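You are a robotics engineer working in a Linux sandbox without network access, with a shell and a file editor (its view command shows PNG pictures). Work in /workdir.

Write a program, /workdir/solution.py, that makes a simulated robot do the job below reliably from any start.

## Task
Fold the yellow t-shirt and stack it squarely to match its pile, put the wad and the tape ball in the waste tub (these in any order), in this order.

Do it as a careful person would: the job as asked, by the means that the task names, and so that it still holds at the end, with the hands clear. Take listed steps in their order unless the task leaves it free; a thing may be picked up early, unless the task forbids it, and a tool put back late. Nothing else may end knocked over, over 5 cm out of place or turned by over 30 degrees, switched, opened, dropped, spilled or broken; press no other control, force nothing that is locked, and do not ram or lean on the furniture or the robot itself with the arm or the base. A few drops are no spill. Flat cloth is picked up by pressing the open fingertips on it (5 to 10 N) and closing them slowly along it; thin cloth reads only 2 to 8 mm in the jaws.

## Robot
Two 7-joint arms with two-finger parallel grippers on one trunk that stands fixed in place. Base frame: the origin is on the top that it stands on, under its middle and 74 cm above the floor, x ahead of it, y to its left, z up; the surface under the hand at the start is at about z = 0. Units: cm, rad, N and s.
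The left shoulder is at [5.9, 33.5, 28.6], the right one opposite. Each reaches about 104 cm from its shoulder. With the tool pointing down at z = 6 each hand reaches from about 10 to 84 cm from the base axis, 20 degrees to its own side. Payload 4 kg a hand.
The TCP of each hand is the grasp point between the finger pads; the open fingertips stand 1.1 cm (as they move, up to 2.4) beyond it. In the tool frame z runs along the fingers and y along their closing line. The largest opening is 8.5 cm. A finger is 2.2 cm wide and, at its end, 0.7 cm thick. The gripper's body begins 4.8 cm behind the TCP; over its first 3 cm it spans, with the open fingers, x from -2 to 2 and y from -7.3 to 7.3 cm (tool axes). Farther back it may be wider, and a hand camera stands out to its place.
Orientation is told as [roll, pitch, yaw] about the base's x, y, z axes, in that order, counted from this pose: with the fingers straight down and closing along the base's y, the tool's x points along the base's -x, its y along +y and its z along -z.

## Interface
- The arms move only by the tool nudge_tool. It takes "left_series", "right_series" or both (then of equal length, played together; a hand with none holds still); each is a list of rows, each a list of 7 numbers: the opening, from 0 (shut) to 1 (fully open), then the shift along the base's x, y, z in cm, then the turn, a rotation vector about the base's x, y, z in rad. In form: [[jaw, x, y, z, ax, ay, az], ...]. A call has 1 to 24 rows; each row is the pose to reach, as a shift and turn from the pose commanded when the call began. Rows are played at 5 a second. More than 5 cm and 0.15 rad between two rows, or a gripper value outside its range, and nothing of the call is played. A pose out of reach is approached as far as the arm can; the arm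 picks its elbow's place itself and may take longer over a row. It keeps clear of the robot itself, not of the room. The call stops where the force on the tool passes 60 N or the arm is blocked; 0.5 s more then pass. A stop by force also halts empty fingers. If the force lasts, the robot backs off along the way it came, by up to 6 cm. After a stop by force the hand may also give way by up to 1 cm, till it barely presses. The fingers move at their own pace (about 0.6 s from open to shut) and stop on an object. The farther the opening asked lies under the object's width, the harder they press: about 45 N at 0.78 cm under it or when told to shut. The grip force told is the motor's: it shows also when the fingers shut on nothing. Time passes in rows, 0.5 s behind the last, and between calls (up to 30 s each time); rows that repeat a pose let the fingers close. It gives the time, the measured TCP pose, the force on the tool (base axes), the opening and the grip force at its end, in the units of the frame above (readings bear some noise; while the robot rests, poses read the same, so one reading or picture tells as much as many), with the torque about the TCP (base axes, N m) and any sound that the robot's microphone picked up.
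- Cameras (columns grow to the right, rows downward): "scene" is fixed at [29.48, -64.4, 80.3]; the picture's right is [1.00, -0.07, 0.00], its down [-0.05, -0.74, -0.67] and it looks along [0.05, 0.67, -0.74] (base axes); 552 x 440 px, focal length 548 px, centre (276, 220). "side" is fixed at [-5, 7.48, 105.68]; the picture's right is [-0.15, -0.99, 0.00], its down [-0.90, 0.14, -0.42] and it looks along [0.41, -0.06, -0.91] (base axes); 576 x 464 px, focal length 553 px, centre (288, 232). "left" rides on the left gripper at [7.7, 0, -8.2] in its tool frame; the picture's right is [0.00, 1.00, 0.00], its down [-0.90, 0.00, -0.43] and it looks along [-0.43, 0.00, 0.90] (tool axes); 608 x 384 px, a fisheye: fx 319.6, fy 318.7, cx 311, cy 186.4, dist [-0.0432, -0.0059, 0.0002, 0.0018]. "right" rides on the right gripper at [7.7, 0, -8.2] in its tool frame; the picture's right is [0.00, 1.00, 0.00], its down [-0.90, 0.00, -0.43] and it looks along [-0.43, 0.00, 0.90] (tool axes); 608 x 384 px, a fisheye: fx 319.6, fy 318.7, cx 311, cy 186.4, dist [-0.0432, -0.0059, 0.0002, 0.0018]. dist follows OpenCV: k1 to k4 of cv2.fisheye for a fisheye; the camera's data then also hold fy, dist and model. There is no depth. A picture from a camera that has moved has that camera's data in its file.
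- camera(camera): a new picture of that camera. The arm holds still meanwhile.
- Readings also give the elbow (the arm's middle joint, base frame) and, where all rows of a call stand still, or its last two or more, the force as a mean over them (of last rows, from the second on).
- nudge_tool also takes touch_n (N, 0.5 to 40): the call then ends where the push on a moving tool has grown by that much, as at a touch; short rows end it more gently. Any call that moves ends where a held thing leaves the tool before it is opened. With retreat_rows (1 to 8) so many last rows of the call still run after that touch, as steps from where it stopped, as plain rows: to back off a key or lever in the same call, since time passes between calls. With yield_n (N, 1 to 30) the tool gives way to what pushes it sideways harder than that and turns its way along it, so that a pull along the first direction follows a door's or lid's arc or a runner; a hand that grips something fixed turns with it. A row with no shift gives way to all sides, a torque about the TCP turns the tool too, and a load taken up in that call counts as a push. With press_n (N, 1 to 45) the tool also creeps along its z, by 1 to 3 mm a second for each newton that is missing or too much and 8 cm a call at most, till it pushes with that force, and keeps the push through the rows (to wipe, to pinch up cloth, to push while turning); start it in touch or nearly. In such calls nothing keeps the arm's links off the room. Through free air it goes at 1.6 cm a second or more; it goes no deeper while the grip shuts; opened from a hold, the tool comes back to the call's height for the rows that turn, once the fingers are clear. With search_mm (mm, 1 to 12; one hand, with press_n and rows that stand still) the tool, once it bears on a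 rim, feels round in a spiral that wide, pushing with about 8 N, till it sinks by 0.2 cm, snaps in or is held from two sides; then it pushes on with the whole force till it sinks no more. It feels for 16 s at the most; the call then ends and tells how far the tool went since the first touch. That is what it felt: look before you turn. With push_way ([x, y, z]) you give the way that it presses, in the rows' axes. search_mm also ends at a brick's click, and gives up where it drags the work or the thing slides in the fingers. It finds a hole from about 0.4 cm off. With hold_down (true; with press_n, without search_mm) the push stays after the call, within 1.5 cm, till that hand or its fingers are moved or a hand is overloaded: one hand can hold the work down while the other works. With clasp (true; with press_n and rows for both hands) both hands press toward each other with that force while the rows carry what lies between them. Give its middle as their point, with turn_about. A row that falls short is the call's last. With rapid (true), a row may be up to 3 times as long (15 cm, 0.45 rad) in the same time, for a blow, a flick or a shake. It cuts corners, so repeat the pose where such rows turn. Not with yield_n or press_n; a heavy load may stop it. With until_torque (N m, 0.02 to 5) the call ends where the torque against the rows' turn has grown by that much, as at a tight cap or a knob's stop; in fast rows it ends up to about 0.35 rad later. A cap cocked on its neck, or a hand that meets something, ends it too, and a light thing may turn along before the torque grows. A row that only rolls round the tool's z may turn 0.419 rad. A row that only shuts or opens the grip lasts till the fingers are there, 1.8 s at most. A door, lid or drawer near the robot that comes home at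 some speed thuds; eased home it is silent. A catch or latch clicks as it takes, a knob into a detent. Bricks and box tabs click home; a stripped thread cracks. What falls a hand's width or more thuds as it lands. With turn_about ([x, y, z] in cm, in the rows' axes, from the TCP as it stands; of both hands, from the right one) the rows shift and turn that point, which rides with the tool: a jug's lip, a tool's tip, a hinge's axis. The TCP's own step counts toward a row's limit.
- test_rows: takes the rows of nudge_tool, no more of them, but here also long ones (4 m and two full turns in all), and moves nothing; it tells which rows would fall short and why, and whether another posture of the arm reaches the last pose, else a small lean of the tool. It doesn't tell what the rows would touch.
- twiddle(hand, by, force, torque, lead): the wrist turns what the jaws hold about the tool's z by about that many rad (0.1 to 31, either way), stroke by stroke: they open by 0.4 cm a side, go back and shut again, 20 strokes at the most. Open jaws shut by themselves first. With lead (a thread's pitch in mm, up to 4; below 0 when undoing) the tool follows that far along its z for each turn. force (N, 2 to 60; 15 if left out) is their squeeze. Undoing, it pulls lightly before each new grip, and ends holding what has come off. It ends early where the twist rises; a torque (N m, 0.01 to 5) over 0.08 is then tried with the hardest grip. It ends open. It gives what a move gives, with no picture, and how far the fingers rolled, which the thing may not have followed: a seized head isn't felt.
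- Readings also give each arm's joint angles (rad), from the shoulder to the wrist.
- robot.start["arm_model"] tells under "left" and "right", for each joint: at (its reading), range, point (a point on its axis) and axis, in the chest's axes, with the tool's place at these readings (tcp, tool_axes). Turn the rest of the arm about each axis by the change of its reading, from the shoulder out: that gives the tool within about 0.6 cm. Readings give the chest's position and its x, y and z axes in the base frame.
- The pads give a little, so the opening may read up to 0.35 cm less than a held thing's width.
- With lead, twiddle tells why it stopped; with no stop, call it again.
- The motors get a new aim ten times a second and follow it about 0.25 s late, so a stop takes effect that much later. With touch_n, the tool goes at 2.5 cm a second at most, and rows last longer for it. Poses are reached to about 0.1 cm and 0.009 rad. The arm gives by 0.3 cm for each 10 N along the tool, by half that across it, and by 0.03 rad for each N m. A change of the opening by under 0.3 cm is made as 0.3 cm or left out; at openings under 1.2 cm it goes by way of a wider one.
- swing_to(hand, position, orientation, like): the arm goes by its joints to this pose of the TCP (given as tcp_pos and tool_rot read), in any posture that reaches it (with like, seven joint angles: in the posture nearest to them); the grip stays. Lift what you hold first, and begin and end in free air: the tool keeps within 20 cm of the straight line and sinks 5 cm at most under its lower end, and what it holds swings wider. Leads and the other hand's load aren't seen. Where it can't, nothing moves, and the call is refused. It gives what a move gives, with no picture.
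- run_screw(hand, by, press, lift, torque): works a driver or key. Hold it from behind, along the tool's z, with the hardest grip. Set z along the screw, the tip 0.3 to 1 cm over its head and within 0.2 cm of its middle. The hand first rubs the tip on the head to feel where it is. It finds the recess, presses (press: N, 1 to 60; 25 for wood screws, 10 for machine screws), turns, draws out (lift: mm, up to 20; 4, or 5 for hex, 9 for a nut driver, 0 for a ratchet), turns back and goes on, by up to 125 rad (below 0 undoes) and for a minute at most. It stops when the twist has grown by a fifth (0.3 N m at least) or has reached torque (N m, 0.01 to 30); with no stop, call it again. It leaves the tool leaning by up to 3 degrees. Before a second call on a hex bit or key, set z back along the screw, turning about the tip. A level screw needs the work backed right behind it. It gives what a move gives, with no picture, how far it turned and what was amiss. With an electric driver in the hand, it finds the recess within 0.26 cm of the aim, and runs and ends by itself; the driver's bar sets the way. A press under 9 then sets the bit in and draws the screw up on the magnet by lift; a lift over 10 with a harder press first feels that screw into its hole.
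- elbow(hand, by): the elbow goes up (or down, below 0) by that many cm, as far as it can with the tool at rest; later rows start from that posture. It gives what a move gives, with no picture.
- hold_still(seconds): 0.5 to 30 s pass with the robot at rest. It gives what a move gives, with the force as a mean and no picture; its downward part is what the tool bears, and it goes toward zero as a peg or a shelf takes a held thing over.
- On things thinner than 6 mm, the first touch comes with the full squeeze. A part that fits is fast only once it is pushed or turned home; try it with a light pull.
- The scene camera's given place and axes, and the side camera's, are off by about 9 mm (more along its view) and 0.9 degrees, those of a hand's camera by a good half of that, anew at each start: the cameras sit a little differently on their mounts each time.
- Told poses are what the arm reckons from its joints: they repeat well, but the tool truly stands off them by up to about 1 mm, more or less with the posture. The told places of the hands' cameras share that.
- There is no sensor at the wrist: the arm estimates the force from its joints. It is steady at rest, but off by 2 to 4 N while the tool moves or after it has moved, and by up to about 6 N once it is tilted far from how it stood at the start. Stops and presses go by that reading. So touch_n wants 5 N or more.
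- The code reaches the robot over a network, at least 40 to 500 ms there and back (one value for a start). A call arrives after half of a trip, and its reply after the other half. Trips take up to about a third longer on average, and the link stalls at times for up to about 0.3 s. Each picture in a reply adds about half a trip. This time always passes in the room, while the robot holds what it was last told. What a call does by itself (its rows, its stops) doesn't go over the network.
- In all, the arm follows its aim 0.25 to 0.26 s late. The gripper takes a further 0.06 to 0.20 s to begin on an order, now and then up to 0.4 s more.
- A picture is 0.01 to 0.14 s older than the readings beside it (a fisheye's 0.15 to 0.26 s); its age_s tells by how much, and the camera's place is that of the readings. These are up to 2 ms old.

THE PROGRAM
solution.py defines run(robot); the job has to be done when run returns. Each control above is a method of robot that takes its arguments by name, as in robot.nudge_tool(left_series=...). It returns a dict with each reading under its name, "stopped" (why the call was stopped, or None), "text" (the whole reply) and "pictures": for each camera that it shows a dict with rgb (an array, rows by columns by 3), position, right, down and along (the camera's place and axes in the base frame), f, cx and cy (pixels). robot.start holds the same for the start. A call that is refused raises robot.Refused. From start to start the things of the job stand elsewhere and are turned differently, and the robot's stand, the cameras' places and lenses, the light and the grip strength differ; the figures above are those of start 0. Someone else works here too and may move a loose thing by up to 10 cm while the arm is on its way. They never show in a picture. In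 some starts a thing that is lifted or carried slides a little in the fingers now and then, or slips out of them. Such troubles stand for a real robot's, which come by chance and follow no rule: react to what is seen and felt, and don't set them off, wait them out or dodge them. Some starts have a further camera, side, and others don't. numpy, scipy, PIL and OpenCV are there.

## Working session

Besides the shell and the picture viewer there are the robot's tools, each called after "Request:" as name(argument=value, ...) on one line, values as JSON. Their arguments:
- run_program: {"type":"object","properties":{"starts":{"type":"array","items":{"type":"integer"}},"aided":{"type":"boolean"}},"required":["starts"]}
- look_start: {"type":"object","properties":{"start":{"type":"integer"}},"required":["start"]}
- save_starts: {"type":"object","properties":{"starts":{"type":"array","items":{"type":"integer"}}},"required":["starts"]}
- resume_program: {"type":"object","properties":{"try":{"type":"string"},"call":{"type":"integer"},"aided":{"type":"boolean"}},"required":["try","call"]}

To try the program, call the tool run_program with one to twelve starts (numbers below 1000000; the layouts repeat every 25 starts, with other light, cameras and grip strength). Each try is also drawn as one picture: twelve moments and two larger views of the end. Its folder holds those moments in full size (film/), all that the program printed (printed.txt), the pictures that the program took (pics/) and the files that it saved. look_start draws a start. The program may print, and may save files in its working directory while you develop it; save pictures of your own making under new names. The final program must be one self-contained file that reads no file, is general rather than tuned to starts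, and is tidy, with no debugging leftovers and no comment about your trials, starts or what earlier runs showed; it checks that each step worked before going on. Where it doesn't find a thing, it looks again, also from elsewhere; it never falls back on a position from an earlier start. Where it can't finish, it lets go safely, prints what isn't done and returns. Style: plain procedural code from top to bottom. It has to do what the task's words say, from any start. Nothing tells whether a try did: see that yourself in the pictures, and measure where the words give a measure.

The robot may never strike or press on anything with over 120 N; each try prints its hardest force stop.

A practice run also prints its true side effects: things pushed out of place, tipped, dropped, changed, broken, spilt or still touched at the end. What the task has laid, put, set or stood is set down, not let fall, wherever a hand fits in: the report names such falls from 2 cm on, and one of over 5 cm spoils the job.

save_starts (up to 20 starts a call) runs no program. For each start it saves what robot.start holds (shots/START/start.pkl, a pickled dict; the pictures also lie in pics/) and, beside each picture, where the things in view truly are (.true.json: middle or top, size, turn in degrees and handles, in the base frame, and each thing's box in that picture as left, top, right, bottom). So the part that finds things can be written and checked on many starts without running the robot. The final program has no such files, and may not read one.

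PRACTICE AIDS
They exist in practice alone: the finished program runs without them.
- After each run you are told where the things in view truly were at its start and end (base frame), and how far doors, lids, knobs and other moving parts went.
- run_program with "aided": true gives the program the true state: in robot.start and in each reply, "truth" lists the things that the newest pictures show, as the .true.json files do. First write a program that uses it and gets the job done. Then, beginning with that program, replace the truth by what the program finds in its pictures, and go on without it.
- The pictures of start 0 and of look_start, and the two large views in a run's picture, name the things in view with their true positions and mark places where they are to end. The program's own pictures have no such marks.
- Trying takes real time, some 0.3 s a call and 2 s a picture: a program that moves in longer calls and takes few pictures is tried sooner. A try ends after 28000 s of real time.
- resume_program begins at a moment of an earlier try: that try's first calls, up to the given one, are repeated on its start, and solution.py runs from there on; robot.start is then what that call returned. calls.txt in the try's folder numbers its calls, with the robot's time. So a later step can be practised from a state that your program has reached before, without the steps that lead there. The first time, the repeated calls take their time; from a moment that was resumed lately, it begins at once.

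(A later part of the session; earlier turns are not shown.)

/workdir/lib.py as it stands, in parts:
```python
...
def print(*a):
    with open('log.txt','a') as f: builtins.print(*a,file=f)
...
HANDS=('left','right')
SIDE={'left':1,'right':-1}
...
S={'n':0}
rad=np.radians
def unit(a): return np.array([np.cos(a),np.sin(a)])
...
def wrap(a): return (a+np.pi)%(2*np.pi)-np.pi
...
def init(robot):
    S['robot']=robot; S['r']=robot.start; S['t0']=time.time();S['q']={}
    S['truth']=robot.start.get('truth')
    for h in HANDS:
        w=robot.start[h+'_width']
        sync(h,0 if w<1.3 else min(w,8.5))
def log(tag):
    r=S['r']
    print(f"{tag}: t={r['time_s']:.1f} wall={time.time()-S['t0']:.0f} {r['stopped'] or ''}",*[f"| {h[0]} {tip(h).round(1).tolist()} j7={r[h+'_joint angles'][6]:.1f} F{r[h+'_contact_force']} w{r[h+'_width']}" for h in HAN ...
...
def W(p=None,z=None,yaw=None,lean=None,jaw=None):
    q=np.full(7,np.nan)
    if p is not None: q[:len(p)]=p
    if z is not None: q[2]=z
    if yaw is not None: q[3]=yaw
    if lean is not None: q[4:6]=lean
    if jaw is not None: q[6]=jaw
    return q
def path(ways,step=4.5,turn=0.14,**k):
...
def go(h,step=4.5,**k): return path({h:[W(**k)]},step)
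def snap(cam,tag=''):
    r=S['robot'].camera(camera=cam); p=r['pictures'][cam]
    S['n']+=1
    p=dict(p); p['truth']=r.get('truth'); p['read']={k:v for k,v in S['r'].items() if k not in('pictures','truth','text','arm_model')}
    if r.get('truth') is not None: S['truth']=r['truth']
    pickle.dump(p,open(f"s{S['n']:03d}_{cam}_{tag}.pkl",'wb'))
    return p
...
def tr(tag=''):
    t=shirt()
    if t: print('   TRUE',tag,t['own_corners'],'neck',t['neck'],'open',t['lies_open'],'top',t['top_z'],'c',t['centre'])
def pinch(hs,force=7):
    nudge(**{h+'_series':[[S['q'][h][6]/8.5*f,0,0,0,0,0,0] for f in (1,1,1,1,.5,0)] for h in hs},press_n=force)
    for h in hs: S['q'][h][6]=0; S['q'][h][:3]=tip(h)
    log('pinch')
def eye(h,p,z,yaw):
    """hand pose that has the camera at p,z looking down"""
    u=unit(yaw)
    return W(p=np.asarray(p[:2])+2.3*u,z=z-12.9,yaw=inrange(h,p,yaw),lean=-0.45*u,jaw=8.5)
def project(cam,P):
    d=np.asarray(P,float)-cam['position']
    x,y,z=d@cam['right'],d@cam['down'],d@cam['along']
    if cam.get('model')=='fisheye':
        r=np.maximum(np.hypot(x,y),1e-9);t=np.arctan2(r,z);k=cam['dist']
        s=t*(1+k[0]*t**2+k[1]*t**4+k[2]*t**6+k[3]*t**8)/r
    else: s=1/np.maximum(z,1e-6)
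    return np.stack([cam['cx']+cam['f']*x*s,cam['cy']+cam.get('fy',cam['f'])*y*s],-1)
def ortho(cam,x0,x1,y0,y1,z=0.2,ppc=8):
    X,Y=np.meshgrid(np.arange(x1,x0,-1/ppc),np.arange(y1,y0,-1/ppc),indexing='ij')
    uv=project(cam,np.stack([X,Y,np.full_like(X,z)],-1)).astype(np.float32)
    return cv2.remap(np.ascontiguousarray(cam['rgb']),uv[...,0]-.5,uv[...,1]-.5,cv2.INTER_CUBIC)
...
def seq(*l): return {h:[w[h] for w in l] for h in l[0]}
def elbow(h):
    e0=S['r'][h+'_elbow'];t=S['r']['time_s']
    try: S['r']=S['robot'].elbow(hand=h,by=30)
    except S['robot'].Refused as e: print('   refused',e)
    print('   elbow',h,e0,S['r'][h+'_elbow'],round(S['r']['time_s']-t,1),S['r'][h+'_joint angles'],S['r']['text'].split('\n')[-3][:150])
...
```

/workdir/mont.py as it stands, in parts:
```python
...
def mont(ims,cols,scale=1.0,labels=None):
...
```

```bash
cd /workdir && cat cal.py && echo ----- && cat ov.py && echo ---- && cat mont.py && ls runs && ls runs/011_start3 && cat runs/011_start3/calls.txt | head -70
```

```text
from lib import *
import itertools
from scipy.optimize import least_squares
def axes(cam): return np.array([cam['right'],cam['down'],cam['along']])
def bearings(cam,uv):
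    m=(np.asarray(uv,float)-[cam['cx'],cam['cy']])/[cam['f'],cam['fy']]
    r=np.maximum(np.linalg.norm(m,axis=-1),1e-9);t=np.linspace(0,1.5,300)
    t=np.interp(r,t*np.polyval([*cam['dist'][::-1],1],t*t),t)
    return np.concatenate([m*(np.sin(t)/r)[...,None],np.cos(t)[...,None]],-1)
def corrected(cam,e):
    A=axes(cam);B=Rot.from_rotvec(e[3:]).as_matrix().T@A
    return dict(cam,position=cam['position']+e[:3]@A,right=B[0],down=B[1],along=B[2])
def view_mask(cam):
    H,Wd=cam['rgb'].shape[:2];m=np.zeros((H,Wd),np.uint8)
    cv2.circle(m,(int(cam['cx']),int(cam['cy'])),310,255,-1)
    for s in (-1,1):
        cv2.fillPoly(m,[np.int32([[cam['cx']+s*x,cam['cy']+y] for x,y in((80,40),(155,40),(290,200),(80,200))])],0)
    return m
def calibrate(views,verbose=False):
    sift=cv2.SIFT_create(1500,contrastThreshold=0.012,enable_precise_upscale=True);F=[]
    for h,c in views:
        box=(0,85,-70,70,4,6)
        im=cv2.cvtColor(ortho(c,*box),cv2.COLOR_RGB2GRAY)
        m=cv2.erode(ortho(dict(c,rgb=view_mask(c)),*box),np.ones((21,21)))
        k,d=sift.detectAndCompute(im,m)
        P=np.array([[85-p.pt[1]/6,70-p.pt[0]/6,4] for p in k]);b=(P-c['position'])@axes(c).T
        F.append((b/np.linalg.norm(b,axis=1)[:,None],d,P))
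    pairs=[]
    for i,j in itertools.combinations(range(len(views)),2):
        if np.linalg.norm(views[i][1]['position']-views[j][1]['position'])<4: continue
        m=np.array([(a.queryIdx,a.trainIdx) for a,b in cv2.BFMatcher().knnMatch(F[i][1],F[j][1],k=2) if a.distance<.7*b.distance]).reshape(-1,2).astype(int)
        m=m[np.linalg.norm(F[i][2][m[:,0]]-F[j][2][m[:,1]],axis=1)<5]
        pairs.append((i,j,F[i][0][m[:,0]],F[j][0][m[:,1]]))
    sig=np.tile([.3,.3,.4,.006,.006,.006],2)
    def res(x):
        e=dict(zip(HANDS,(x*sig).reshape(2,6)));C=[corrected(c,e[h]) for h,c in views];out=[]
        for i,j,a,b in pairs:
            a=a@axes(C[i]);b=b@axes(C[j]);t=C[j]['position']-C[i]['position']
            na,nb=np.cross(t,a),np.cross(t,b)
            out.append(320*(na*b).sum(1)/np.sqrt((na**2+nb**2).sum(1)))
        return np.concatenate(out)
    x=np.zeros(12)
    for s in (3,1,.5):
        def f(x):
            r=res(x)/s
            return np.r_[np.sign(r)*np.sqrt(2*np.log1p(r*r)),x]
        x=least_squares(f,x).x
    r=res(x)
    if verbose: builtins.print(len(r),(abs(r)<1).sum(),np.median(abs(r)).round(2),x.round(1))
    return dict(zip(HANDS,(x*sig).reshape(2,6)))
def hit(cam,uv,z):
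    d=bearings(cam,uv)@axes(cam)
    return cam['position']+d*((z-cam['position'][2])/d[...,2])[...,None]
if __name__=='__main__':
    import glob
    for d in sorted(glob.glob('runs/010*')):
        V=[(f.split('_')[-2],pickle.load(open(f,'rb'))) for f in sorted(glob.glob(d+'/s0*.pkl'))]
        t0=time.time();E=calibrate(V,True)
        T=[t for h,c in V for t in c['truth'] if t['name']=='folded yellow t-shirt' and t['centre'][2]>2][0]
        for cor in (0,1):
          o=[]
          for h,c in V:
            if cor:c=corrected(c,E[h])
            x,y=T['centre'][:2];im=ortho(c,x-7,x+7,y-7,y+7,4.2,10).astype(float)
            m=((im[...,2]>.62*im[...,0])&(im[...,0]>=.95*im[...,2])&(im[...,0]>100)).astype(np.uint8)
            n,l,st,ce=cv2.connectedComponentsWithStats(m)
            k=l[78,70]
            if k and 2000<st[k,4]<3300:
                p=np.array([7-ce[k,1]/10,7-ce[k,0]/10]);a=rad(T['yaw']+90)
                o.append(f"{h[0]}({p@unit(a):.2f},{p@unit(a+np.pi/2):.2f},{np.sqrt(st[k,4]/np.pi)/10:.2f})")
          builtins.print('  ',*o)
-----
import sys,pickle,glob
from lib import *
from mont import mont
def grid(im,x0,x1,y0,y1,ppc):
    for x in range(int(np.ceil(x0/10))*10,int(x1),10):
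        for y in range(int(np.ceil(y0/10))*10,int(y1),10):
            cv2.drawMarker(im,(int((y1-y)*ppc),int((x1-x)*ppc)),(255,0,0),cv2.MARKER_CROSS,6)
        cv2.putText(im,str(x),(0,int((x1-x)*ppc)),0,.35,(255,0,0))
    for y in range(int(np.ceil(y0/10))*10,int(y1),10): cv2.putText(im,str(y),(int((y1-y)*ppc)-8,im.shape[0]-3),0,.35,(255,0,0))
if __name__=='__main__':
    box=[float(a) for a in sys.argv[1].split(',')];ppc=float(sys.argv[2]);cols=int(sys.argv[3]);ims=[]
    for f in sys.argv[4:]:
        c=pickle.load(open(f,'rb'))
        if 'raw' in f:
            im=c['rgb'][...,::-1];s=(box[3]-box[2])*ppc/im.shape[1];ims.append(cv2.resize(im,None,fx=s,fy=s));continue
        im=ortho(c,*box[:4],z=box[4] if len(box)>4 else .2,ppc=ppc)[...,::-1].copy();grid(im,*box[:4],ppc)
        for t in c.get('truth') or []:
            if t['name']=='yellow t-shirt':
                for k,p in enumerate(t['own_corners']+[t['neck']]):
                    cv2.circle(im,(int((box[3]-p[1])*ppc),int((box[1]-p[0])*ppc)),2,(0,0,255),-1)
        ims.append(im)
    cv2.imwrite('v/a.png',mont(ims,cols,1,[f[5:-4].replace('start','') for f in sys.argv[4:]]))
----
import sys,cv2,numpy as np
def mont(ims,cols,scale=1.0,labels=None):
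    ims=[cv2.resize(i,None,fx=scale,fy=scale,interpolation=cv2.INTER_AREA if scale<1 else cv2.INTER_CUBIC) for i in ims]
    h=max(i.shape[0] for i in ims);w=max(i.shape[1] for i in ims)
    rows=(len(ims)+cols-1)//cols
    o=np.zeros((rows*h,cols*w,3),np.uint8)
    for k,i in enumerate(ims):
        if i.ndim==2:i=cv2.cvtColor(i,cv2.COLOR_GRAY2BGR)
        i=i.copy()
        if labels: cv2.putText(i,str(labels[k]),(4,16),0,0.55,(0,0,255),2)
        o[k//cols*h:k//cols*h+i.shape[0],k%cols*w:k%cols*w+i.shape[1]]=i
    return o
if __name__=='__main__':
    out,cols,sc=sys.argv[1],int(sys.argv[2]),float(sys.argv[3])
    fs=sys.argv[4:]
    cv2.imwrite(out,mont([cv2.imread(f) for f in fs],cols,sc,[f[-28:] for f in fs]))
003_start3
004_start3
005_start3
006_start28
006_start3
006_start53
006_start78
007_start3
008_start3
009_start3
010_start0
010_start1
010_start12
010_start13
010_start16
010_start18
010_start4
010_start8
011_start103
011_start128
011_start28
011_start3
011_start53
011_start78
012_start3
calls.txt
film
film.png
log.txt
pics
printed.txt
s001_right_1.pkl
s002_right_2.pkl
s003_right_f.pkl
s004_right_f.pkl
solution.py
1 2.6 s nudge_tool
2 4.2 s nudge_tool
3 9.5 s swing_to
4 18.6 s swing_to
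5 19.9 s nudge_tool
6 26.9 s nudge_tool
7 30.9 s nudge_tool
8 36.4 s nudge_tool
9 38.0 s nudge_tool
10 41.0 s nudge_tool
11 41.0 s camera
12 44.2 s nudge_tool
13 45.1 s elbow
14 46.3 s elbow
15 47.8 s nudge_tool
16 59.2 s nudge_tool
17 63.9 s nudge_tool
18 69.2 s nudge_tool
19 70.8 s nudge_tool
20 72.9 s nudge_tool
21 76.0 s nudge_tool
22 76.1 s camera
23 79.9 s nudge_tool
24 81.0 s elbow
25 82.5 s elbow
26 84.0 s nudge_tool
27 91.2 s nudge_tool
28 94.7 s nudge_tool
29 96.0 s nudge_tool
30 99.2 s nudge_tool
31 99.3 s camera
32 103.3 s nudge_tool
33 104.1 s elbow
34 105.8 s elbow
35 107.2 s nudge_tool
36 114.3 s nudge_tool
37 117.1 s nudge_tool
38 119.2 s nudge_tool
39 122.8 s nudge_tool
40 122.8 s camera
```

View /workdir/runs/012_start3/film.png

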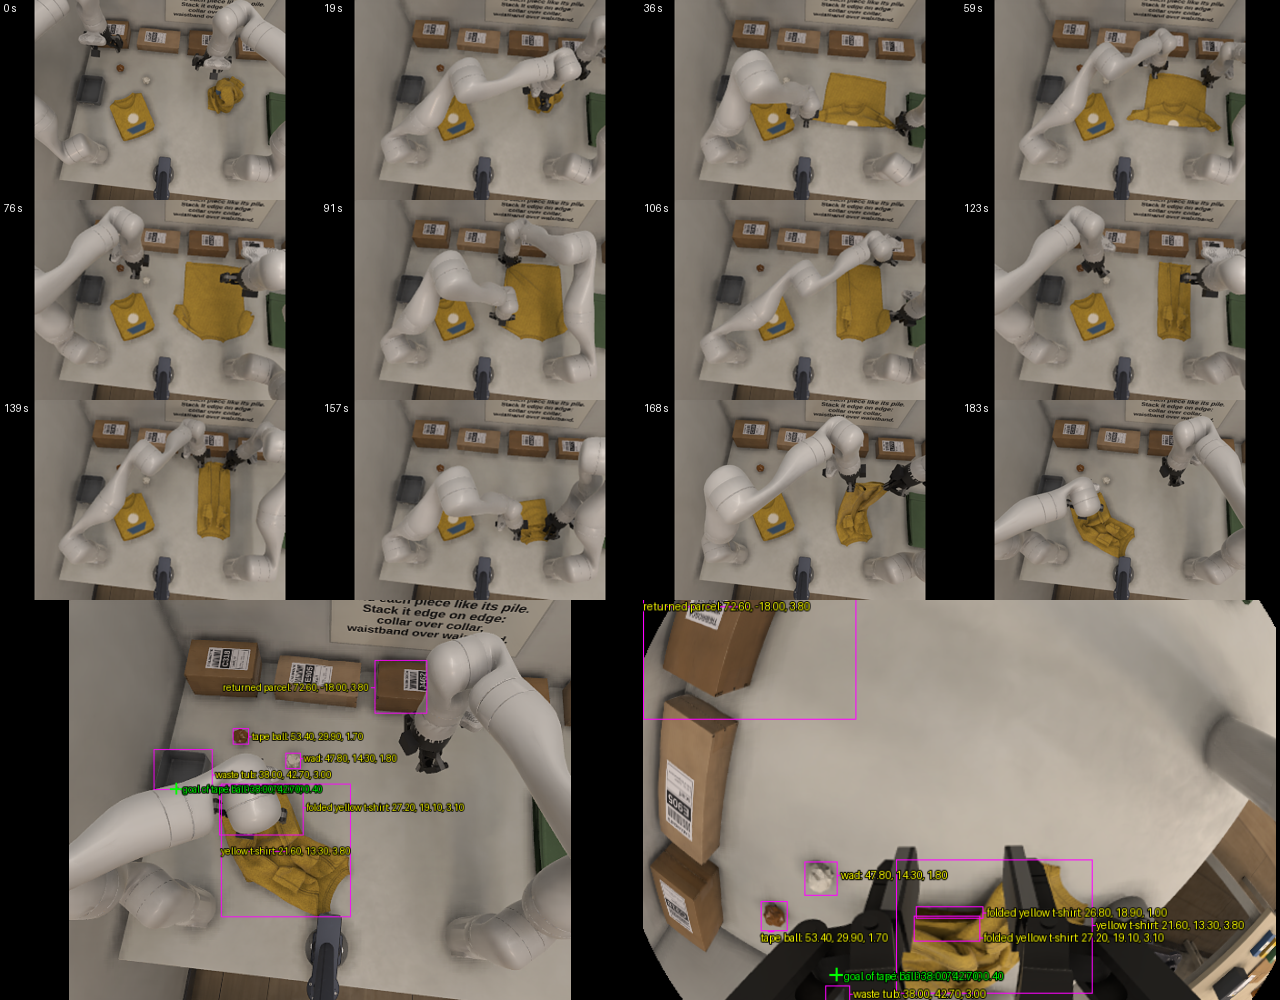

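```bash
cd /workdir && python ov.py 5,70,-50,5 8 4 runs/011_start3/s00*.pkl && cat runs/012_start3/log.txt
```

```text
   elbow left [31.9, 13.8, 55.6] [33.4, 16.81, 56.21] 1.3 [0.552, 0.853, 0.126, 1.051, -0.396, 1.131, -1.892] right_elbow: [35.3, -33.8, 58.79]
   elbow right [35.3, -33.8, 58.79] [34.59, -35.61, 59.3] 1.1 [-0.07, 0.745, 0.377, 1.312, -0.553, 1.285, -1.004] right hand out of reach, approached as far as the arm can: row 1
down: t=132.4 wall=14  | l [60.2, -15.9, 1.2] j7=-2.0 F[0.4, -1.0, -1.1] w2.99 | r [60.3, -28.5, 1.3] j7=-1.0 F[0.0, -0.3, -0.6] w2.97
pinch: t=139.2 wall=65  | l [60.4, -16.5, 0.6] j7=-2.0 F[-0.4, 0.9, 8.0] w0.64 | r [60.3, -28.2, 0.7] j7=-1.0 F[0.0, 1.2, 7.4] w0.29
half: t=143.6 wall=125  | l [22.4, -16.2, 1.3] j7=-2.2 F[1.0, -0.4, 5.3] w0.4 | r [22.4, -28.8, 1.4] j7=-0.9 F[0.4, 0.9, 1.6] w0.29
rel: t=145.1 wall=136  | l [22.4, -16.0, 13.5] j7=-2.4 F[0.1, -1.2, -0.2] w3.52 | r [22.5, -28.9, 13.7] j7=-1.2 F[-0.3, 1.1, -1.0] w3.48
look: t=148.8 wall=140  | l [45.1, 19.9, 25.0] j7=-1.7 F[-0.2, -1.0, -0.1] w3.52 | r [29.7, -22.0, 27.0] j7=-0.8 F[-0.4, -0.5, 1.0] w8.51
   TRUE  [[19.5, -21.4, 1.7], [23.4, -27.6, 3.5], [30.5, -25.8, 1.4], [28.2, -18.2, 1.7]] neck [18.6, -25.2, 0.2] open 0.26 top 4.8 c [29.8, -22.3, 1.4]
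   elbow left [10.89, 21.68, 68.8] [10.89, 21.68, 68.8] 0.8 [1.206, 0.293, 0.161, 2.103, -0.396, 0.513, -2.309] right_elbow: [14.51, -33.7, 69.8]
   elbow right [14.51, -33.7, 69.8] [14.51, -33.7, 69.8] 0.9 [0.0, 0.192, 0.827, 2.346, -0.33, 1.031, -0.506] right hand out of reach, approached as far as the arm can: row 1
down: t=157.1 wall=152  | l [21.8, -16.2, 1.5] j7=-2.2 F[0.5, -0.7, 0.5] w4.11 | r [21.6, -28.8, 1.6] j7=-0.7 F[0.1, 1.8, 3.6] w4.16
pinch: t=164.4 wall=209  | l [21.8, -16.7, 0.8] j7=-2.1 F[-0.7, 0.7, 9.6] w0.48 | r [21.4, -28.7, 0.9] j7=-0.6 F[2.0, 0.2, 7.2] w0.29
up: t=167.8 wall=226  | l [35.8, -16.1, 29.5] j7=-2.3 F[0.2, -0.3, -0.9] w0.44 | r [36.0, -28.8, 29.8] j7=-1.3 F[0.6, 0.0, -1.6] w0.29
   TRUE  [[33.1, -20.1, 31.8], [36.0, -27.5, 30.6], [29.4, -25.5, 2.4], [26.2, -18.1, 3.4]] neck [18.1, -25.2, 0.2] open 0.24 top 32.3 c [30.8, -22.4, 10.4]
over: t=171.3 wall=243  | l [14.1, 18.8, 30.0] j7=-3.1 F[0.1, -2.0, -0.4] w0.4 | r [20.4, 7.9, 29.9] j7=-2.0 F[0.4, -0.4, -0.5] w0.29
   TRUE  [[13.4, 13.6, 31.1], [19.7, 9.1, 30.8], [20.5, 6.6, 4.3], [13.1, 8.9, 3.9]] neck [14.7, -1.3, 0.2] open 0.21 top 32.1 c [17.6, 9.9, 11.1]
put: t=175.9 wall=277  | l [31.0, 28.6, 5.5] j7=-1.5 F[-0.8, -0.7, 0.0] w0.4 | r [37.3, 17.7, 5.6] j7=-1.6 F[-1.6, 0.5, 0.4] w0.29
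rel: t=178.1 wall=284  | l [31.0, 28.6, 17.5] j7=-1.8 F[0.0, -0.7, -0.9] w3.52 | r [37.3, 17.7, 17.4] j7=-1.7 F[-0.4, 1.2, 0.5] w3.48
look: t=182.6 wall=288  | l [24.8, 19.0, 23.1] j7=-1.1 F[-1.1, -0.8, 0.2] w8.51 | r [40.0, -15.0, 25.0] j7=-1.5 F[0.0, -1.6, -1.0] w3.48
   TRUE  [[34.6, 25.6, 7.1], [37.3, 18.4, 6.5], [20.0, 6.9, 4.0], [13.7, 10.6, 1.9]] neck [14.2, -0.9, 0.2] open 0.41 top 9.3 c [21.6, 13.3, 3.8]
```

View /workdir/v/a.png

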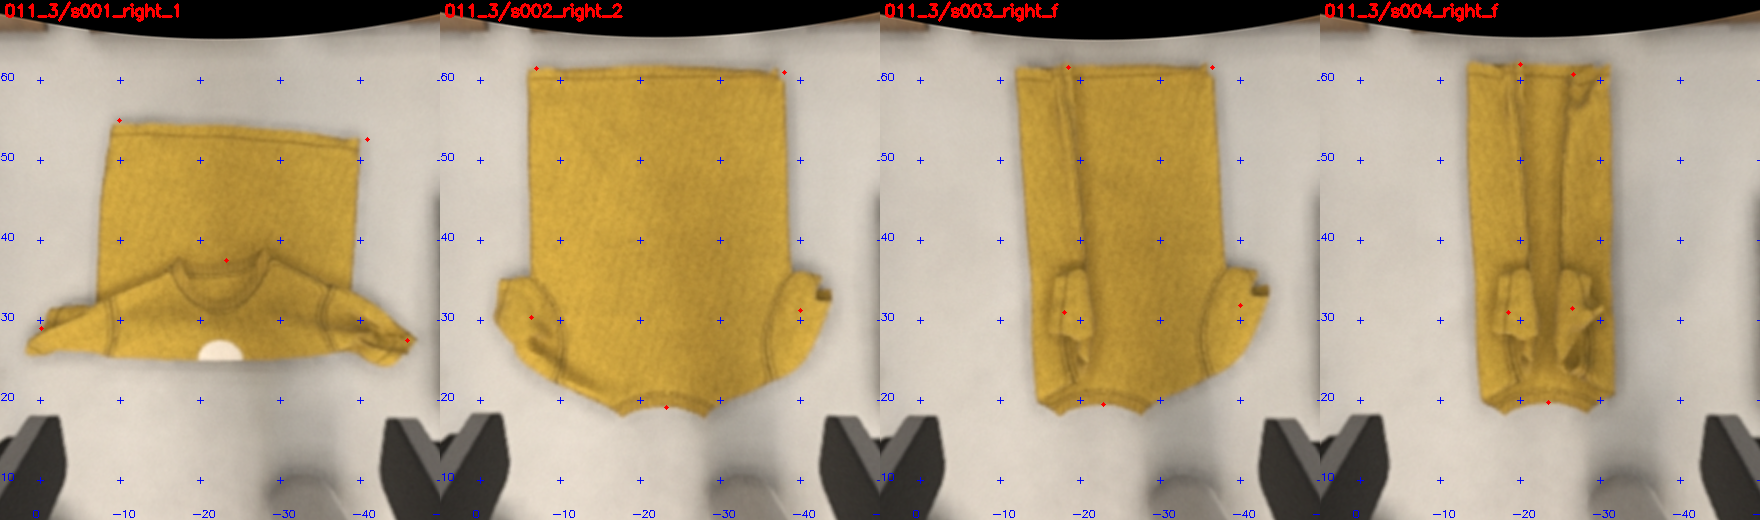

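```bash
cd /workdir && cat > t2.py <<'E'
import json,glob,numpy as np
for s in range(25):
    T={}
    for f in glob.glob(f'shots/{s}/pics/*.true.json'):
        d=json.load(open(f))
        d=d if isinstance(d,list) else d.get('things',d)
        for t in d:
            if 'centre' in t:
                if t['name']=='folded yellow t-shirt' and t['centre'][2]<2: continue
                T[t['name']]=t
    g=lambda n:tuple(round(x) for x in T[n]['centre'][:2]) if n in T else None
    p=T.get('folded yellow t-shirt')
    a=(p['yaw']+90+180)%360-180;u=np.array([np.cos(np.radians(a)),np.sin(np.radians(a))]);c=np.array(p['centre'][:2])
    print(s,'pile',g('folded yellow t-shirt'),round(a),'bot',(c-11.5*u).round(),'top',(c+11.5*u).round(),'heap',g('yellow t-shirt'),'tub',g('waste tub'),'wad',g('wad'),'ball',g('tape ball'))
E
python t2.py
```

```text
0 pile (26, 18) -2 bot [14. 19.] top [37. 18.] heap (31, -28) tub (33, 43) wad (48, 5) ball (47, 31)
1 pile (20, 52) 9 bot [ 8. 50.] top [31. 53.] heap (35, 2) tub (38, 73) wad (57, 34) ball (63, 46)
2 pile (29, 32) 23 bot [18. 27.] top [39. 36.] heap (40, -19) tub (38, 53) wad (54, 27) ball (49, 40)
3 pile (27, 19) 30 bot [17. 13.] top [37. 25.] heap (44, -29) tub (38, 43) wad (48, 14) ball (53, 30)
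4 pile (28, 37) 26 bot [18. 32.] top [39. 42.] heap (43, -10) tub (38, 63) wad (61, 28) ball (56, 42)
5 pile (24, 14) 18 bot [13. 11.] top [35. 18.] heap (33, -30) tub (38, 43) wad (43, 11) ball (56, 11)
6 pile (28, 43) -5 bot [16. 44.] top [39. 42.] heap (41, 1) tub (38, 73) wad (54, 67) ball (48, 35)
7 pile (27, 20) 0 bot [16. 20.] top [39. 20.] heap (32, -30) tub (38, 43) wad (58, 24) ball (48, 13)
8 pile (21, 12) -15 bot [10. 15.] top [33.  9.] heap (39, -34) tub (38, 38) wad (47, 10) ball (60, 19)
9 pile (22, 14) -16 bot [11. 17.] top [33. 10.] heap (34, -28) tub (38, 43) wad (46, 30) ball (45, 21)
10 pile (28, 17) 23 bot [17. 13.] top [38. 21.] heap (44, -25) tub (38, 48) wad (46, 18) ball (50, 26)
11 pile (26, 26) 5 bot [14. 25.] top [37. 27.] heap (39, -19) tub (38, 53) wad (57, 39) ball (47, 23)
12 pile (33, 33) -21 bot [23. 37.] top [44. 29.] heap (10, -14) tub (57, 39) wad (45, 11) ball (56, 22)
13 pile (31, 33) -48 bot [23. 42.] top [39. 25.] heap (9, -12) tub (57, 39) wad (42, 15) ball (49, 1)
14 pile (22, 15) 4 bot [10. 14.] top [33. 16.] heap (42, -28) tub (38, 43) wad (48, 13) ball (58, 19)
15 pile (22, 12) 18 bot [11.  8.] top [33. 15.] heap (34, -29) tub (38, 43) wad (51, 19) ball (54, 8)
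16 pile (28, 17) -23 bot [17. 21.] top [38. 12.] heap (34, -34) tub (33, 38) wad (52, 2) ball (55, 21)
17 pile (21, 52) 6 bot [10. 51.] top [33. 53.] heap (39, 2) tub (38, 73) wad (53, 42) ball (49, 54)
18 pile (31, 34) -28 bot [20. 40.] top [41. 29.] heap (9, -13) tub (57, 39) wad (48, 20) ball (58, 10)
19 pile (30, 19) -18 bot [19. 23.] top [41. 16.] heap (42, -28) tub (38, 43) wad (58, 23) ball (49, 23)
20 pile (26, 16) 10 bot [14. 14.] top [37. 18.] heap (30, -24) tub (33, 48) wad (48, 18) ball (40, 33)
21 pile (27, 18) -21 bot [16. 23.] top [38. 14.] heap (45, -29) tub (38, 43) wad (46, 10) ball (56, 11)
22 pile (29, 33) 7 bot [17. 32.] top [40. 34.] heap (34, -19) tub (38, 53) wad (56, 22) ball (60, 34)
23 pile (26, 18) 8 bot [15. 17.] top [38. 20.] heap (42, -28) tub (38, 43) wad (49, 28) ball (53, 18)
24 pile (28, 20) -23 bot [17. 25.] top [38. 16.] heap (43, -29) tub (38, 43) wad (48, 4) ball (53, 27)
```

```bash
cd /workdir && cat >> lib.py <<'E'
def yellow(im):
    r,g,b=np.moveaxis(im.astype(np.float32),-1,0)
    return (g-b>0.36*g+4)&(g>0.66*r)&(g<1.0*r)
def blob(cam,near,z=1.0,ppc=5):
    box=(near[0]-35,near[0]+35,near[1]-35,near[1]+35)
    m=cv2.morphologyEx(yellow(ortho(cam,*box,z,ppc)).astype(np.uint8),cv2.MORPH_OPEN,np.ones((3,3)))
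    cs=[c[:,0] for c in cv2.findContours(m,cv2.RETR_EXTERNAL,cv2.CHAIN_APPROX_NONE)[0] if cv2.contourArea(c)>100*ppc*ppc]
    cs=[np.c_[box[1]-c[:,1]/ppc,box[3]-c[:,0]/ppc] for c in cs]
    return min(cs,key=lambda c:np.linalg.norm(c.mean(0)-near[:2]))
def rect(P,a0):
    (cx,cy),(w,h),a=cv2.minAreaRect(P.astype(np.float32));a=rad(a)
    k=np.round(wrap(a0-a)/(np.pi/2));a=wrap(a+k*np.pi/2)
    return np.array([cx,cy]),a,((w,h) if k%2==0 else (h,w))
E
cat > solution.py <<'E'
import sys,os
sys.path.insert(0,'/workdir')
from lib import *
V=int(os.getcwd().split('/')[-1][:3])-13
def look(tag,c=[35,-22],z=55):
    path({'left':[W([45,20],25,lean=0)],'right':[eye('right',c,z,rad(180))]});log('look')
    p=snap('right',tag);tr();return p
def pair(c,a,half,z,tilt=0,**k):
    if half==0: return {'right':W(p=c,z=z,yaw=a-rad(270),lean=tilt*unit(a),**k)}
    return {h:W(p=np.array(c)+SIDE[h]*half*unit(a+np.pi/2),z=z,yaw=a+SIDE[h]*rad(270),lean=-SIDE[h]*.3*unit(a+np.pi/2)+tilt*unit(a),**k) for h in HANDS}
def release(hs):
    path({h:[W(jaw=2.5),W(z=S['q'][h][2]+3),W(z=S['q'][h][2]+12)] for h in hs});log('rel')
def run(robot):
    init(robot);print(time.ctime(),V)
    path(seq(pair([60.6,-22.2],0,16,14,jaw=3)))
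    for h in HANDS: elbow(h)
    path(seq(pair([60.6,-22.2],0,6.3,8,jaw=3),pair([60.6,-22.2],0,6.3,1.2)));log('down')
    pinch(HANDS)
    path(seq(*[pair([x,-22.5],0,6.2,z) for x,z in((56,7),(49,14),(41.5,18),(34,15),(27,8),(23,3))]),3);log('half')
    release(HANDS);p=look('h',[32,-22],40)
    c,a,(L,Wd)=rect(blob(p,[30,-22]),0);print(c,a,L,Wd)
    half=0 if V==0 else 6.3;hs=['right'] if V==0 else HANDS
    g=c+(L/2-2.2)*unit(a)
    path(seq(pair(g,a,half*2.5,14,jaw=3)))
    for h in hs: elbow(h)
    path(seq(pair(g,a,half,8,jaw=3),pair(g,a,half,1.5)));log('down')
    pinch(hs,7)
    path(seq(pair(g-[5,0],a,half,12),pair(g-[8,0],a,half,22),pair(g-[8,0],a,half,30)),3);log('up');snap('scene','raw');tr()
    a=rad(30);c=np.array([27.2,19.1]);u=unit(a)
    if V==0: go('left',p=[35,42],z=30)
    path(seq(pair(c+11.5*u,a,half,30)),3);log('over');snap('side','raw');snap('scene','raw');tr()
    path(seq(*[pair(c+s*u,a,half,z) for s,z in((11.5,25),(8,22),(2,17.5),(-4,12),(-9,5.5))]),2.5);log('put')
    release(hs)
    path({'right':[W([40,-15],25,lean=0)],'left':[eye('left',c,36,rad(180))]});log('look')
    snap('left','p');tr();snap('side','raw');print(time.ctime())
E
```

```text
(no output)
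```

Request:
resume_program(try="011_start3", call=40, aided=true)

```text
start 3: the program ran to its end; ended at 180 s after 24 calls; force stops 0; side effects: none; picture: runs/013_start3/film.png
truly, at the start (base frame, cm): yellow t-shirt middle [43.6, -28.7, 3.2], its own corners (two of the hem, then the upper outer ends) [[35.9, -30.6, 0.1], [42.9, -28.5, 0.1], [50.2, -37.6, 0.1], [36.8, -22.2, 0.1]], the middle of its top edge [52.3, -29.5, 0.5], 20% lying open; wad middle [47.8, 14.3, 1.8], turned 6.0 degrees; waste tub top [38.0, 42.7, 0.4], turned -90.0 degrees; tape ball middle [53.4, 29.9, 1.7], turned 92.0 degrees; waste tub middle [38.0, 42.7, 3.0], turned -90.0 degrees; folded yellow t-shirt middle [27.2, 19.1, 3.1], turned -60.0 degrees; returned parcel middle [72.6, -18.0, 3.8], turned -89.0 degrees; folded yellow t-shirt middle [26.8, 18.9, 1.0], turned -62.0 degrees; returned parcel middle [72.6, 37.0, 5.0], turned -88.0 degrees; returned parcel middle [72.6, 10.0, 3.0], turned -91.0 degrees
truly, at the end (base frame, cm): yellow t-shirt middle [32.3, 21.5, 6.2], its own corners (two of the hem, then the upper outer ends) [[33.6, 24.1, 4.9], [31.3, 21.3, 4.4], [41.9, 16.8, 1.4], [32.3, 33.7, 0.9]], the middle of its top edge [40.0, 15.6, 4.2], 26% lying open; wad middle [47.8, 14.3, 1.8], turned 6.0 degrees; waste tub top [38.0, 42.7, 0.4], turned -90.0 degrees; tape ball middle [53.4, 29.9, 1.7], turned 92.0 degrees; folded yellow t-shirt middle [27.2, 19.1, 3.1], turned -60.0 degrees; folded yellow t-shirt middle [26.8, 18.9, 1.0], turned -62.0 degrees; waste tub middle [38.0, 42.7, 3.0], turned -90.0 degrees; returned parcel middle [72.6, -18.0, 3.8], turned -89.0 degrees
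```

Request:
resume_program(try="011_start3", call=40, aided=true)

```text
start 3: the program ran to its end; ended at 181 s after 24 calls; force stops 0; side effects: none; picture: runs/014_start3/film.png
truly, at the start (base frame, cm): yellow t-shirt middle [43.6, -28.7, 3.2], its own corners (two of the hem, then the upper outer ends) [[35.9, -30.6, 0.1], [42.9, -28.5, 0.1], [50.2, -37.6, 0.1], [36.8, -22.2, 0.1]], the middle of its top edge [52.3, -29.5, 0.5], 20% lying open; wad middle [47.8, 14.3, 1.8], turned 6.0 degrees; waste tub top [38.0, 42.7, 0.4], turned -90.0 degrees; tape ball middle [53.4, 29.9, 1.7], turned 92.0 degrees; waste tub middle [38.0, 42.7, 3.0], turned -90.0 degrees; folded yellow t-shirt middle [27.2, 19.1, 3.1], turned -60.0 degrees; returned parcel middle [72.6, -18.0, 3.8], turned -89.0 degrees; folded yellow t-shirt middle [26.8, 18.9, 1.0], turned -62.0 degrees; returned parcel middle [72.6, 37.0, 5.0], turned -88.0 degrees; returned parcel middle [72.6, 10.0, 3.0], turned -91.0 degrees
truly, at the end (base frame, cm): yellow t-shirt middle [29.1, 20.1, 5.2], its own corners (two of the hem, then the upper outer ends) [[27.2, 32.4, 0.6], [36.2, 13.3, 3.4], [36.9, 13.8, 4.6], [28.4, 29.0, 5.1]], the middle of its top edge [37.6, 25.5, 0.6], 36% lying open; wad middle [47.8, 14.3, 1.8], turned 6.0 degrees; waste tub top [38.0, 42.7, 0.4], turned -90.0 degrees; tape ball middle [53.4, 29.9, 1.7], turned 92.0 degrees; folded yellow t-shirt middle [27.2, 19.1, 3.1], turned -60.0 degrees; folded yellow t-shirt middle [26.8, 18.9, 1.0], turned -62.0 degrees; waste tub middle [38.0, 42.7, 3.0], turned -90.0 degrees; returned parcel middle [72.6, -18.0, 3.8], turned -89.0 degrees
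```

```bash
cd /workdir && grep -v elbow runs/013_start3/log.txt | cut -c1-170 | grep -v '^\(rel\|look\|down\)'; grep -v elbow runs/014_start3/log.txt | cut -c1-170| grep -v '^\(rel\|look\|down\)'
cat > ov2.py <<'E'
import sys,pickle
from lib import *
from mont import mont
ims=[];N=400
for f in sys.argv[2:]:
    c=pickle.load(open(f,'rb'));t=[t for t in c.get('truth') or [] if t['name']=='yellow t-shirt']
    m=np.array(t[0]['centre']) if t else np.r_[c['position'][:2],1]
    if 'raw' in f:
        u,v=project(c,m);s=c['f']*22/np.linalg.norm(m-c['position'])
        im=cv2.warpAffine(c['rgb'][...,::-1].copy(),np.array([[N/2/s,0,N/2-u*N/2/s],[0,N/2/s,N/2-v*N/2/s]]),(N,N),flags=cv2.INTER_CUBIC)
    else:
        im=ortho(c,m[0]-20,m[0]+20,m[1]-20,m[1]+20,m[2],N/40)[...,::-1].copy()
    ims.append(im)
cv2.imwrite('v/a.png',mont(ims,int(sys.argv[1]),1,[f[5:-4].replace('start','') for f in sys.argv[2:]]))
E
python ov2.py 5 runs/013_start3/s00[1-5]* runs/014_start3/s00[1-5]*
```

```text
Thu Dec 24 02:28:15 2026 0
pinch: t=138.7 wall=56  | l [60.6, -16.3, 0.6] j7=-2.0 F[-0.3, 0.1, 7.2] w0.77 | r [60.7, -28.2, 0.7] j7=-1.0 F[-0.3, 0.1, 6.8] w0.64
half: t=143.4 wall=87  | l [22.9, -16.2, 2.4] j7=-2.2 F[0.6, -1.3, 0.5] w0.73 | r [22.9, -28.6, 2.6] j7=-0.9 F[1.5, 1.1, 0.8] w0.33
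   TRUE  [[19.1, -21.0, 0.5], [20.2, -27.2, 1.3], [31.0, -26.6, 1.5], [30.3, -18.6, 1.8]] neck [19.6, -23.5, 0.2] open 0.26 top 4.0 c [30.3, -23.2, 1.4]
[ 29.24523926 -22.83490753] 0.04834941079071209 20.985126495361328 18.220619201660156
pinch: t=161.2 wall=154  | l [45.0, 20.0, 25.0] j7=-1.7 F[-0.3, -0.8, 0.0] w2.53 | r [37.7, -22.4, 0.5] j7=-1.6 F[0.1, -0.1, 6.8] w0.24
up: t=164.1 wall=169  | l [45.0, 20.0, 25.0] j7=-1.7 F[-0.3, -0.8, 0.1] w2.53 | r [29.3, -22.5, 29.7] j7=-2.0 F[1.4, -0.2, -2.1] w0.24
   TRUE  [[25.6, -21.9, 7.5], [22.8, -23.8, 8.6], [31.4, -31.0, 4.6], [27.5, -14.1, 5.3]] neck [28.5, -22.7, 0.1] open 0.16 top 30.4 c [29.6, -22.2, 13.3]
over: t=170.7 wall=199  | l [35.0, 41.9, 29.9] j7=-1.3 F[-0.6, -1.0, -0.4] w2.53 | r [37.2, 24.9, 29.9] j7=-2.1 F[0.6, 0.4, -1.3] w0.24
   TRUE  [[34.3, 22.9, 8.1], [31.4, 20.1, 8.9], [43.6, 17.7, 4.9], [31.6, 32.2, 5.8]] neck [40.1, 15.6, 4.2] open 0.15 top 30.9 c [37.3, 23.7, 13.4]
put: t=174.5 wall=224  | l [35.0, 41.9, 30.0] j7=-1.3 F[-0.7, -1.1, -0.3] w2.53 | r [19.4, 14.6, 5.6] j7=-2.4 F[0.0, 1.2, -0.4] w0.24
   TRUE  [[33.6, 24.1, 4.9], [31.3, 21.3, 4.4], [41.9, 16.8, 1.4], [32.3, 33.7, 0.9]] neck [40.0, 15.6, 4.2] open 0.26 top 10.4 c [32.3, 21.5, 6.2]
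Thu Dec 24 02:32:16 2026
Thu Dec 24 02:32:57 2026 1
pinch: t=138.7 wall=51  | l [60.6, -16.3, 0.6] j7=-2.0 F[-0.3, 0.1, 7.2] w0.77 | r [60.7, -28.2, 0.7] j7=-1.0 F[-0.3, 0.1, 6.8] w0.64
half: t=143.4 wall=78  | l [22.9, -16.2, 2.4] j7=-2.2 F[0.6, -1.3, 0.5] w0.73 | r [22.9, -28.6, 2.6] j7=-0.9 F[1.5, 1.1, 0.8] w0.33
   TRUE  [[19.1, -21.0, 0.5], [20.2, -27.2, 1.3], [31.0, -26.6, 1.5], [30.3, -18.6, 1.8]] neck [19.6, -23.5, 0.2] open 0.26 top 4.0 c [30.3, -23.2, 1.4]
[ 29.18306923 -22.77668381] 0.03997847546740152 21.167072296142578 18.22542381286621
pinch: t=163.7 wall=153  | l [37.5, -16.5, 1.0] j7=-2.0 F[0.0, 0.5, 6.9] w0.53 | r [38.0, -28.6, 1.0] j7=-0.5 F[0.5, 1.0, 7.4] w0.24
up: t=167.4 wall=171  | l [29.2, -16.0, 29.5] j7=-2.5 F[-0.1, -1.4, -0.1] w0.2 | r [29.7, -28.8, 29.7] j7=-1.3 F[0.2, 0.3, -1.7] w0.2
   TRUE  [[28.1, -10.8, 10.4], [24.4, -33.3, 11.4], [28.7, -31.7, 14.3], [28.3, -15.1, 14.5]] neck [31.4, -22.1, 5.0] open 0.14 top 31.1 c [29.8, -22.7, 17.9]
over: t=171.9 wall=187  | l [33.9, 30.2, 30.0] j7=-2.2 F[0.2, -1.3, 0.0] w0.2 | r [40.2, 19.4, 30.0] j7=-1.9 F[0.6, 1.2, -0.9] w0.2
   TRUE  [[29.8, 33.7, 10.9], [36.5, 12.2, 12.1], [40.0, 15.6, 14.5], [31.3, 30.2, 14.1]] neck [37.4, 25.6, 5.2] open 0.14 top 31.4 c [37.0, 24.5, 18.1]
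put: t=175.8 wall=207  | l [16.3, 20.0, 5.4] j7=-2.3 F[-0.1, -2.3, 1.6] w0.2 | r [22.6, 9.2, 5.5] j7=-1.7 F[-0.7, 1.1, 0.4] w0.2
   TRUE  [[27.2, 32.4, 0.6], [36.2, 13.3, 3.4], [36.9, 13.8, 4.6], [28.4, 29.0, 5.1]] neck [37.6, 25.5, 0.6] open 0.36 top 8.0 c [29.1, 20.1, 5.2]
Thu Dec 24 02:36:35 2026
```

View /workdir/v/a.png

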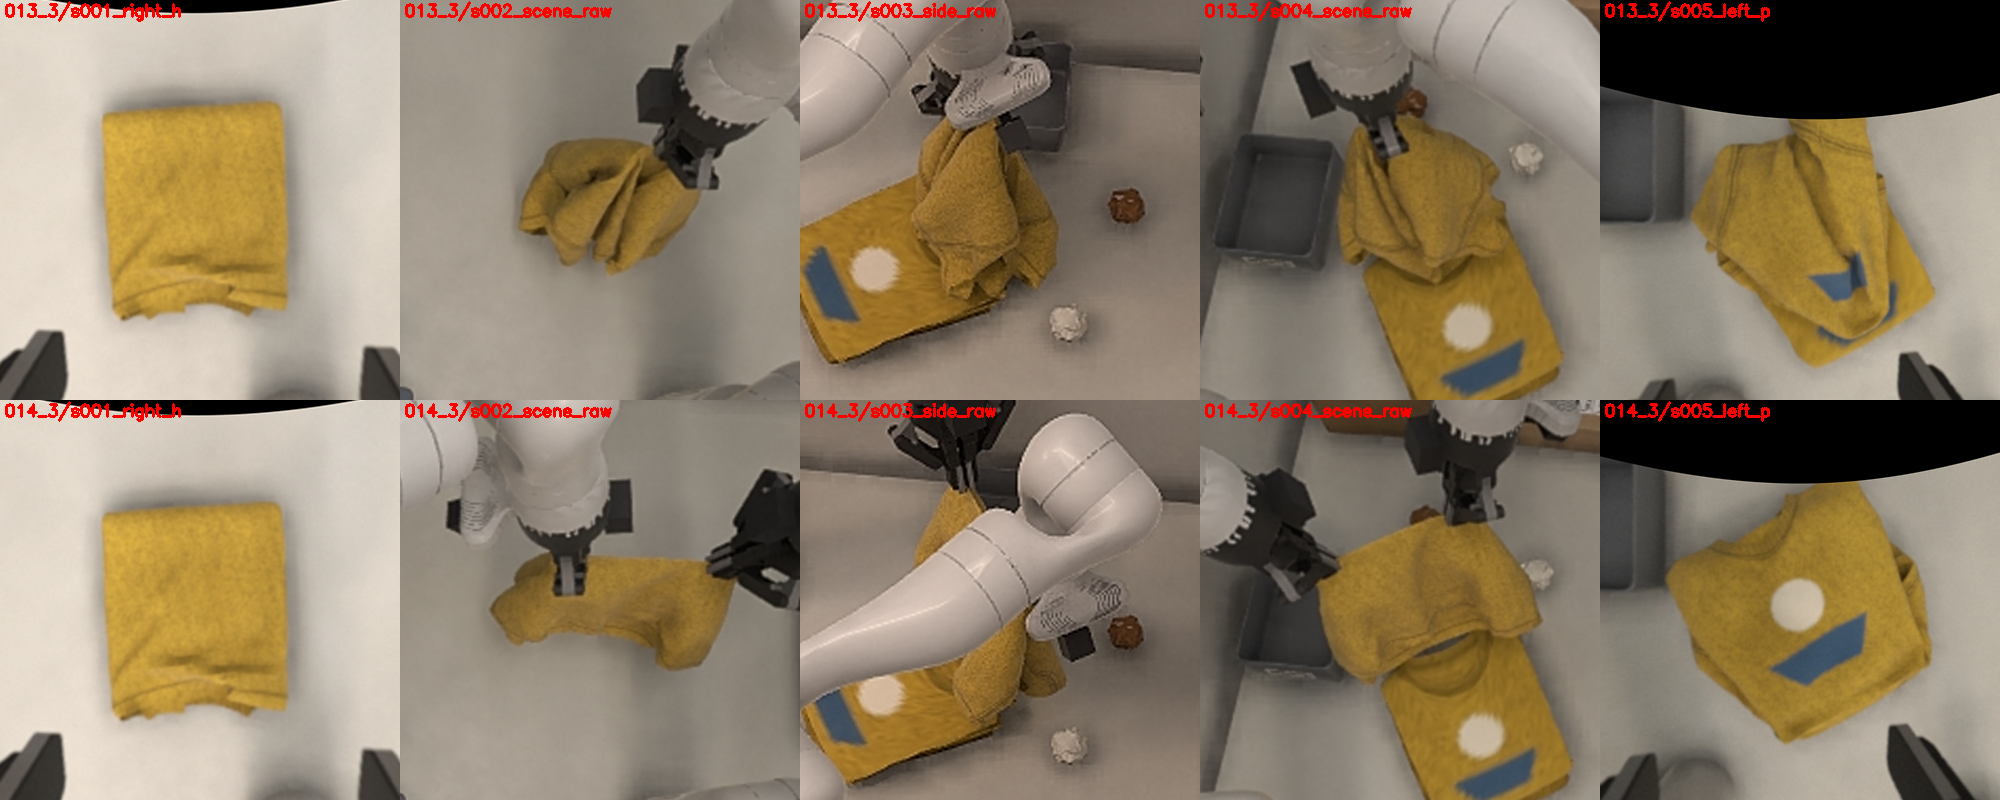

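```bash
cd /workdir && sed -n 40,52p runs/013_start3/calls.txt; cat >> lib.py <<'E'
def short(w): return 5.7-np.sqrt(5.7**2-(w/2-.6)**2)
def scoop_poses(e,n,depth,thick,tilt,side=(0,0),gap=1.2):
    """fingertip poses: the inner finger stays depth inside the edge e, the outer one sweeps the table"""
    out=[];s=np.linalg.norm(side)
    for w in [*np.arange(depth+gap,1.3,-.5),0]:
        v=max(w,1.0)
        z=max((v/2+.7)*np.sin(tilt)+.05,thick-v/2*np.sin(tilt))-short(v)+1.0*s
        out.append(W(e+(v/2*np.cos(tilt)-depth)*n,z,lean=-tilt*n+side,jaw=w))
    return out
def scoop(P):
    hs=list(P)
    path({h:[P[h][0]+[0,0,3,0,0,0,0],P[h][0]+[0,0,1,0,0,0,0],P[h][0]] for h in hs});log('down')
    path({h:P[h][1:-1] for h in hs});log('swept')
    path({h:[P[h][-1]]*3 for h in hs});log('scoop')
E
cat > solution.py <<'E'
import sys,os
sys.path.insert(0,'/workdir')
from lib import *
LEAN=.15
def look(tag,c=[35,-22],z=55):
    path({'left':[W([45,20],25,lean=0)],'right':[eye('right',c,z,rad(180))]});log('look')
    p=snap('right',tag);tr();return p
def pair(c,a,half,z,tilt=0,**k):
    if half==0: return {'right':W(p=c,z=z,yaw=a-rad(270),lean=tilt*unit(a),**k)}
    return {h:W(p=np.array(c)+SIDE[h]*half*unit(a+np.pi/2),z=z,yaw=a+SIDE[h]*rad(270),lean=-SIDE[h]*LEAN*unit(a+np.pi/2)+tilt*unit(a),**k) for h in HANDS}
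def release(hs):
    path({h:[W(jaw=3),W(z=S['q'][h][2]+3),W(z=S['q'][h][2]+12)] for h in hs});log('rel')
def run(robot):
    init(robot)
    p=snap('right','h')
    c,a,(L,Wd)=rect(blob(p,[30,-22]),0);print(c,a,L,Wd)
    half=6.3;hs=HANDS;u=unit(a);v=unit(a+np.pi/2)
    g=c+L/2*u
    path(seq(pair(g,a,half*2.5,14,jaw=4.7)))
    for h in hs: elbow(h)
    path(seq(pair(g,a,half,8,-.35)))
    scoop({h:scoop_poses(g+SIDE[h]*half*v,u,3.5,.8,.35,-SIDE[h]*LEAN*v) for h in hs});snap('scene','raw')
    path(seq(pair(g-[6,0],a,half,12),pair(g-[14,0],a,half,20),pair(g-[16,0],a,half,26)),3);log('up');snap('scene','raw');tr()
    a=rad(30);c=np.array([27.2,19.1]);u=unit(a)
    path(seq(pair(c+11.5*u,a,half,26)),3);log('over');snap('scene','raw');tr()
    path(seq(*[pair(c+s*u,a,half,z) for s,z in((11.5,22),(8,20),(2,16),(-4,11),(-8.5,5.5))]),2.5);log('put')
    release(hs)
    path({'right':[W([40,-15],25,lean=0)],'left':[eye('left',c,40,rad(180))]});log('look')
    snap('left','p');tr();snap('scene','raw');print(time.ctime())
E
cat > lg.sh <<'E'
for d in "$@"; do grep -v '^   elbow\|^rel\|^look' $d/log.txt | sed 's/ j7=[-0-9.]*//g; s/ wall=[0-9]*//; s/, /,/g' | cut -c1-200; done
E
chmod +x lg.sh
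```

```text
40 122.8 s camera
41 126.8 s nudge_tool
42 128.2 s elbow
43 129.2 s elbow
44 131.6 s nudge_tool
45 138.7 s nudge_tool
46 143.4 s nudge_tool
47 145.0 s nudge_tool
48 148.0 s nudge_tool
49 148.1 s camera
50 151.2 s nudge_tool
51 152.0 s elbow
52 153.4 s nudge_tool
```

Request:
resume_program(try="013_start3", call=49, aided=true)

```text
start 3: the program ran to its end; ended at 180 s after 18 calls; force stops 0; side effects: none; picture: runs/015_start3/film.png
truly, at the start (base frame, cm): yellow t-shirt middle [43.6, -28.7, 3.2], its own corners (two of the hem, then the upper outer ends) [[35.9, -30.6, 0.1], [42.9, -28.5, 0.1], [50.2, -37.6, 0.1], [36.8, -22.2, 0.1]], the middle of its top edge [52.3, -29.5, 0.5], 20% lying open; wad middle [47.8, 14.3, 1.8], turned 6.0 degrees; waste tub top [38.0, 42.7, 0.4], turned -90.0 degrees; tape ball middle [53.4, 29.9, 1.7], turned 92.0 degrees; waste tub middle [38.0, 42.7, 3.0], turned -90.0 degrees; folded yellow t-shirt middle [27.2, 19.1, 3.1], turned -60.0 degrees; returned parcel middle [72.6, -18.0, 3.8], turned -89.0 degrees; folded yellow t-shirt middle [26.8, 18.9, 1.0], turned -62.0 degrees; returned parcel middle [72.6, 37.0, 5.0], turned -88.0 degrees; returned parcel middle [72.6, 10.0, 3.0], turned -91.0 degrees
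truly, at the end (base frame, cm): yellow t-shirt middle [25.7, 18.4, 5.6], its own corners (two of the hem, then the upper outer ends) [[32.1, 26.6, 4.7], [35.3, 17.8, 5.6], [28.5, 14.6, 5.8], [24.1, 23.2, 5.3]], the middle of its top edge [35.3, 24.8, 4.3], 27% lying open; wad middle [47.8, 14.3, 1.8], turned 6.0 degrees; waste tub top [38.0, 42.7, 0.4], turned -90.0 degrees; tape ball middle [53.4, 29.9, 1.7], turned 92.0 degrees; folded yellow t-shirt middle [27.2, 19.1, 3.1], turned -60.0 degrees; folded yellow t-shirt middle [26.8, 18.9, 1.0], turned -62.0 degrees; waste tub middle [38.0, 42.7, 3.0], turned -90.0 degrees; returned parcel middle [72.6, -18.0, 3.8], turned -89.0 degrees
```

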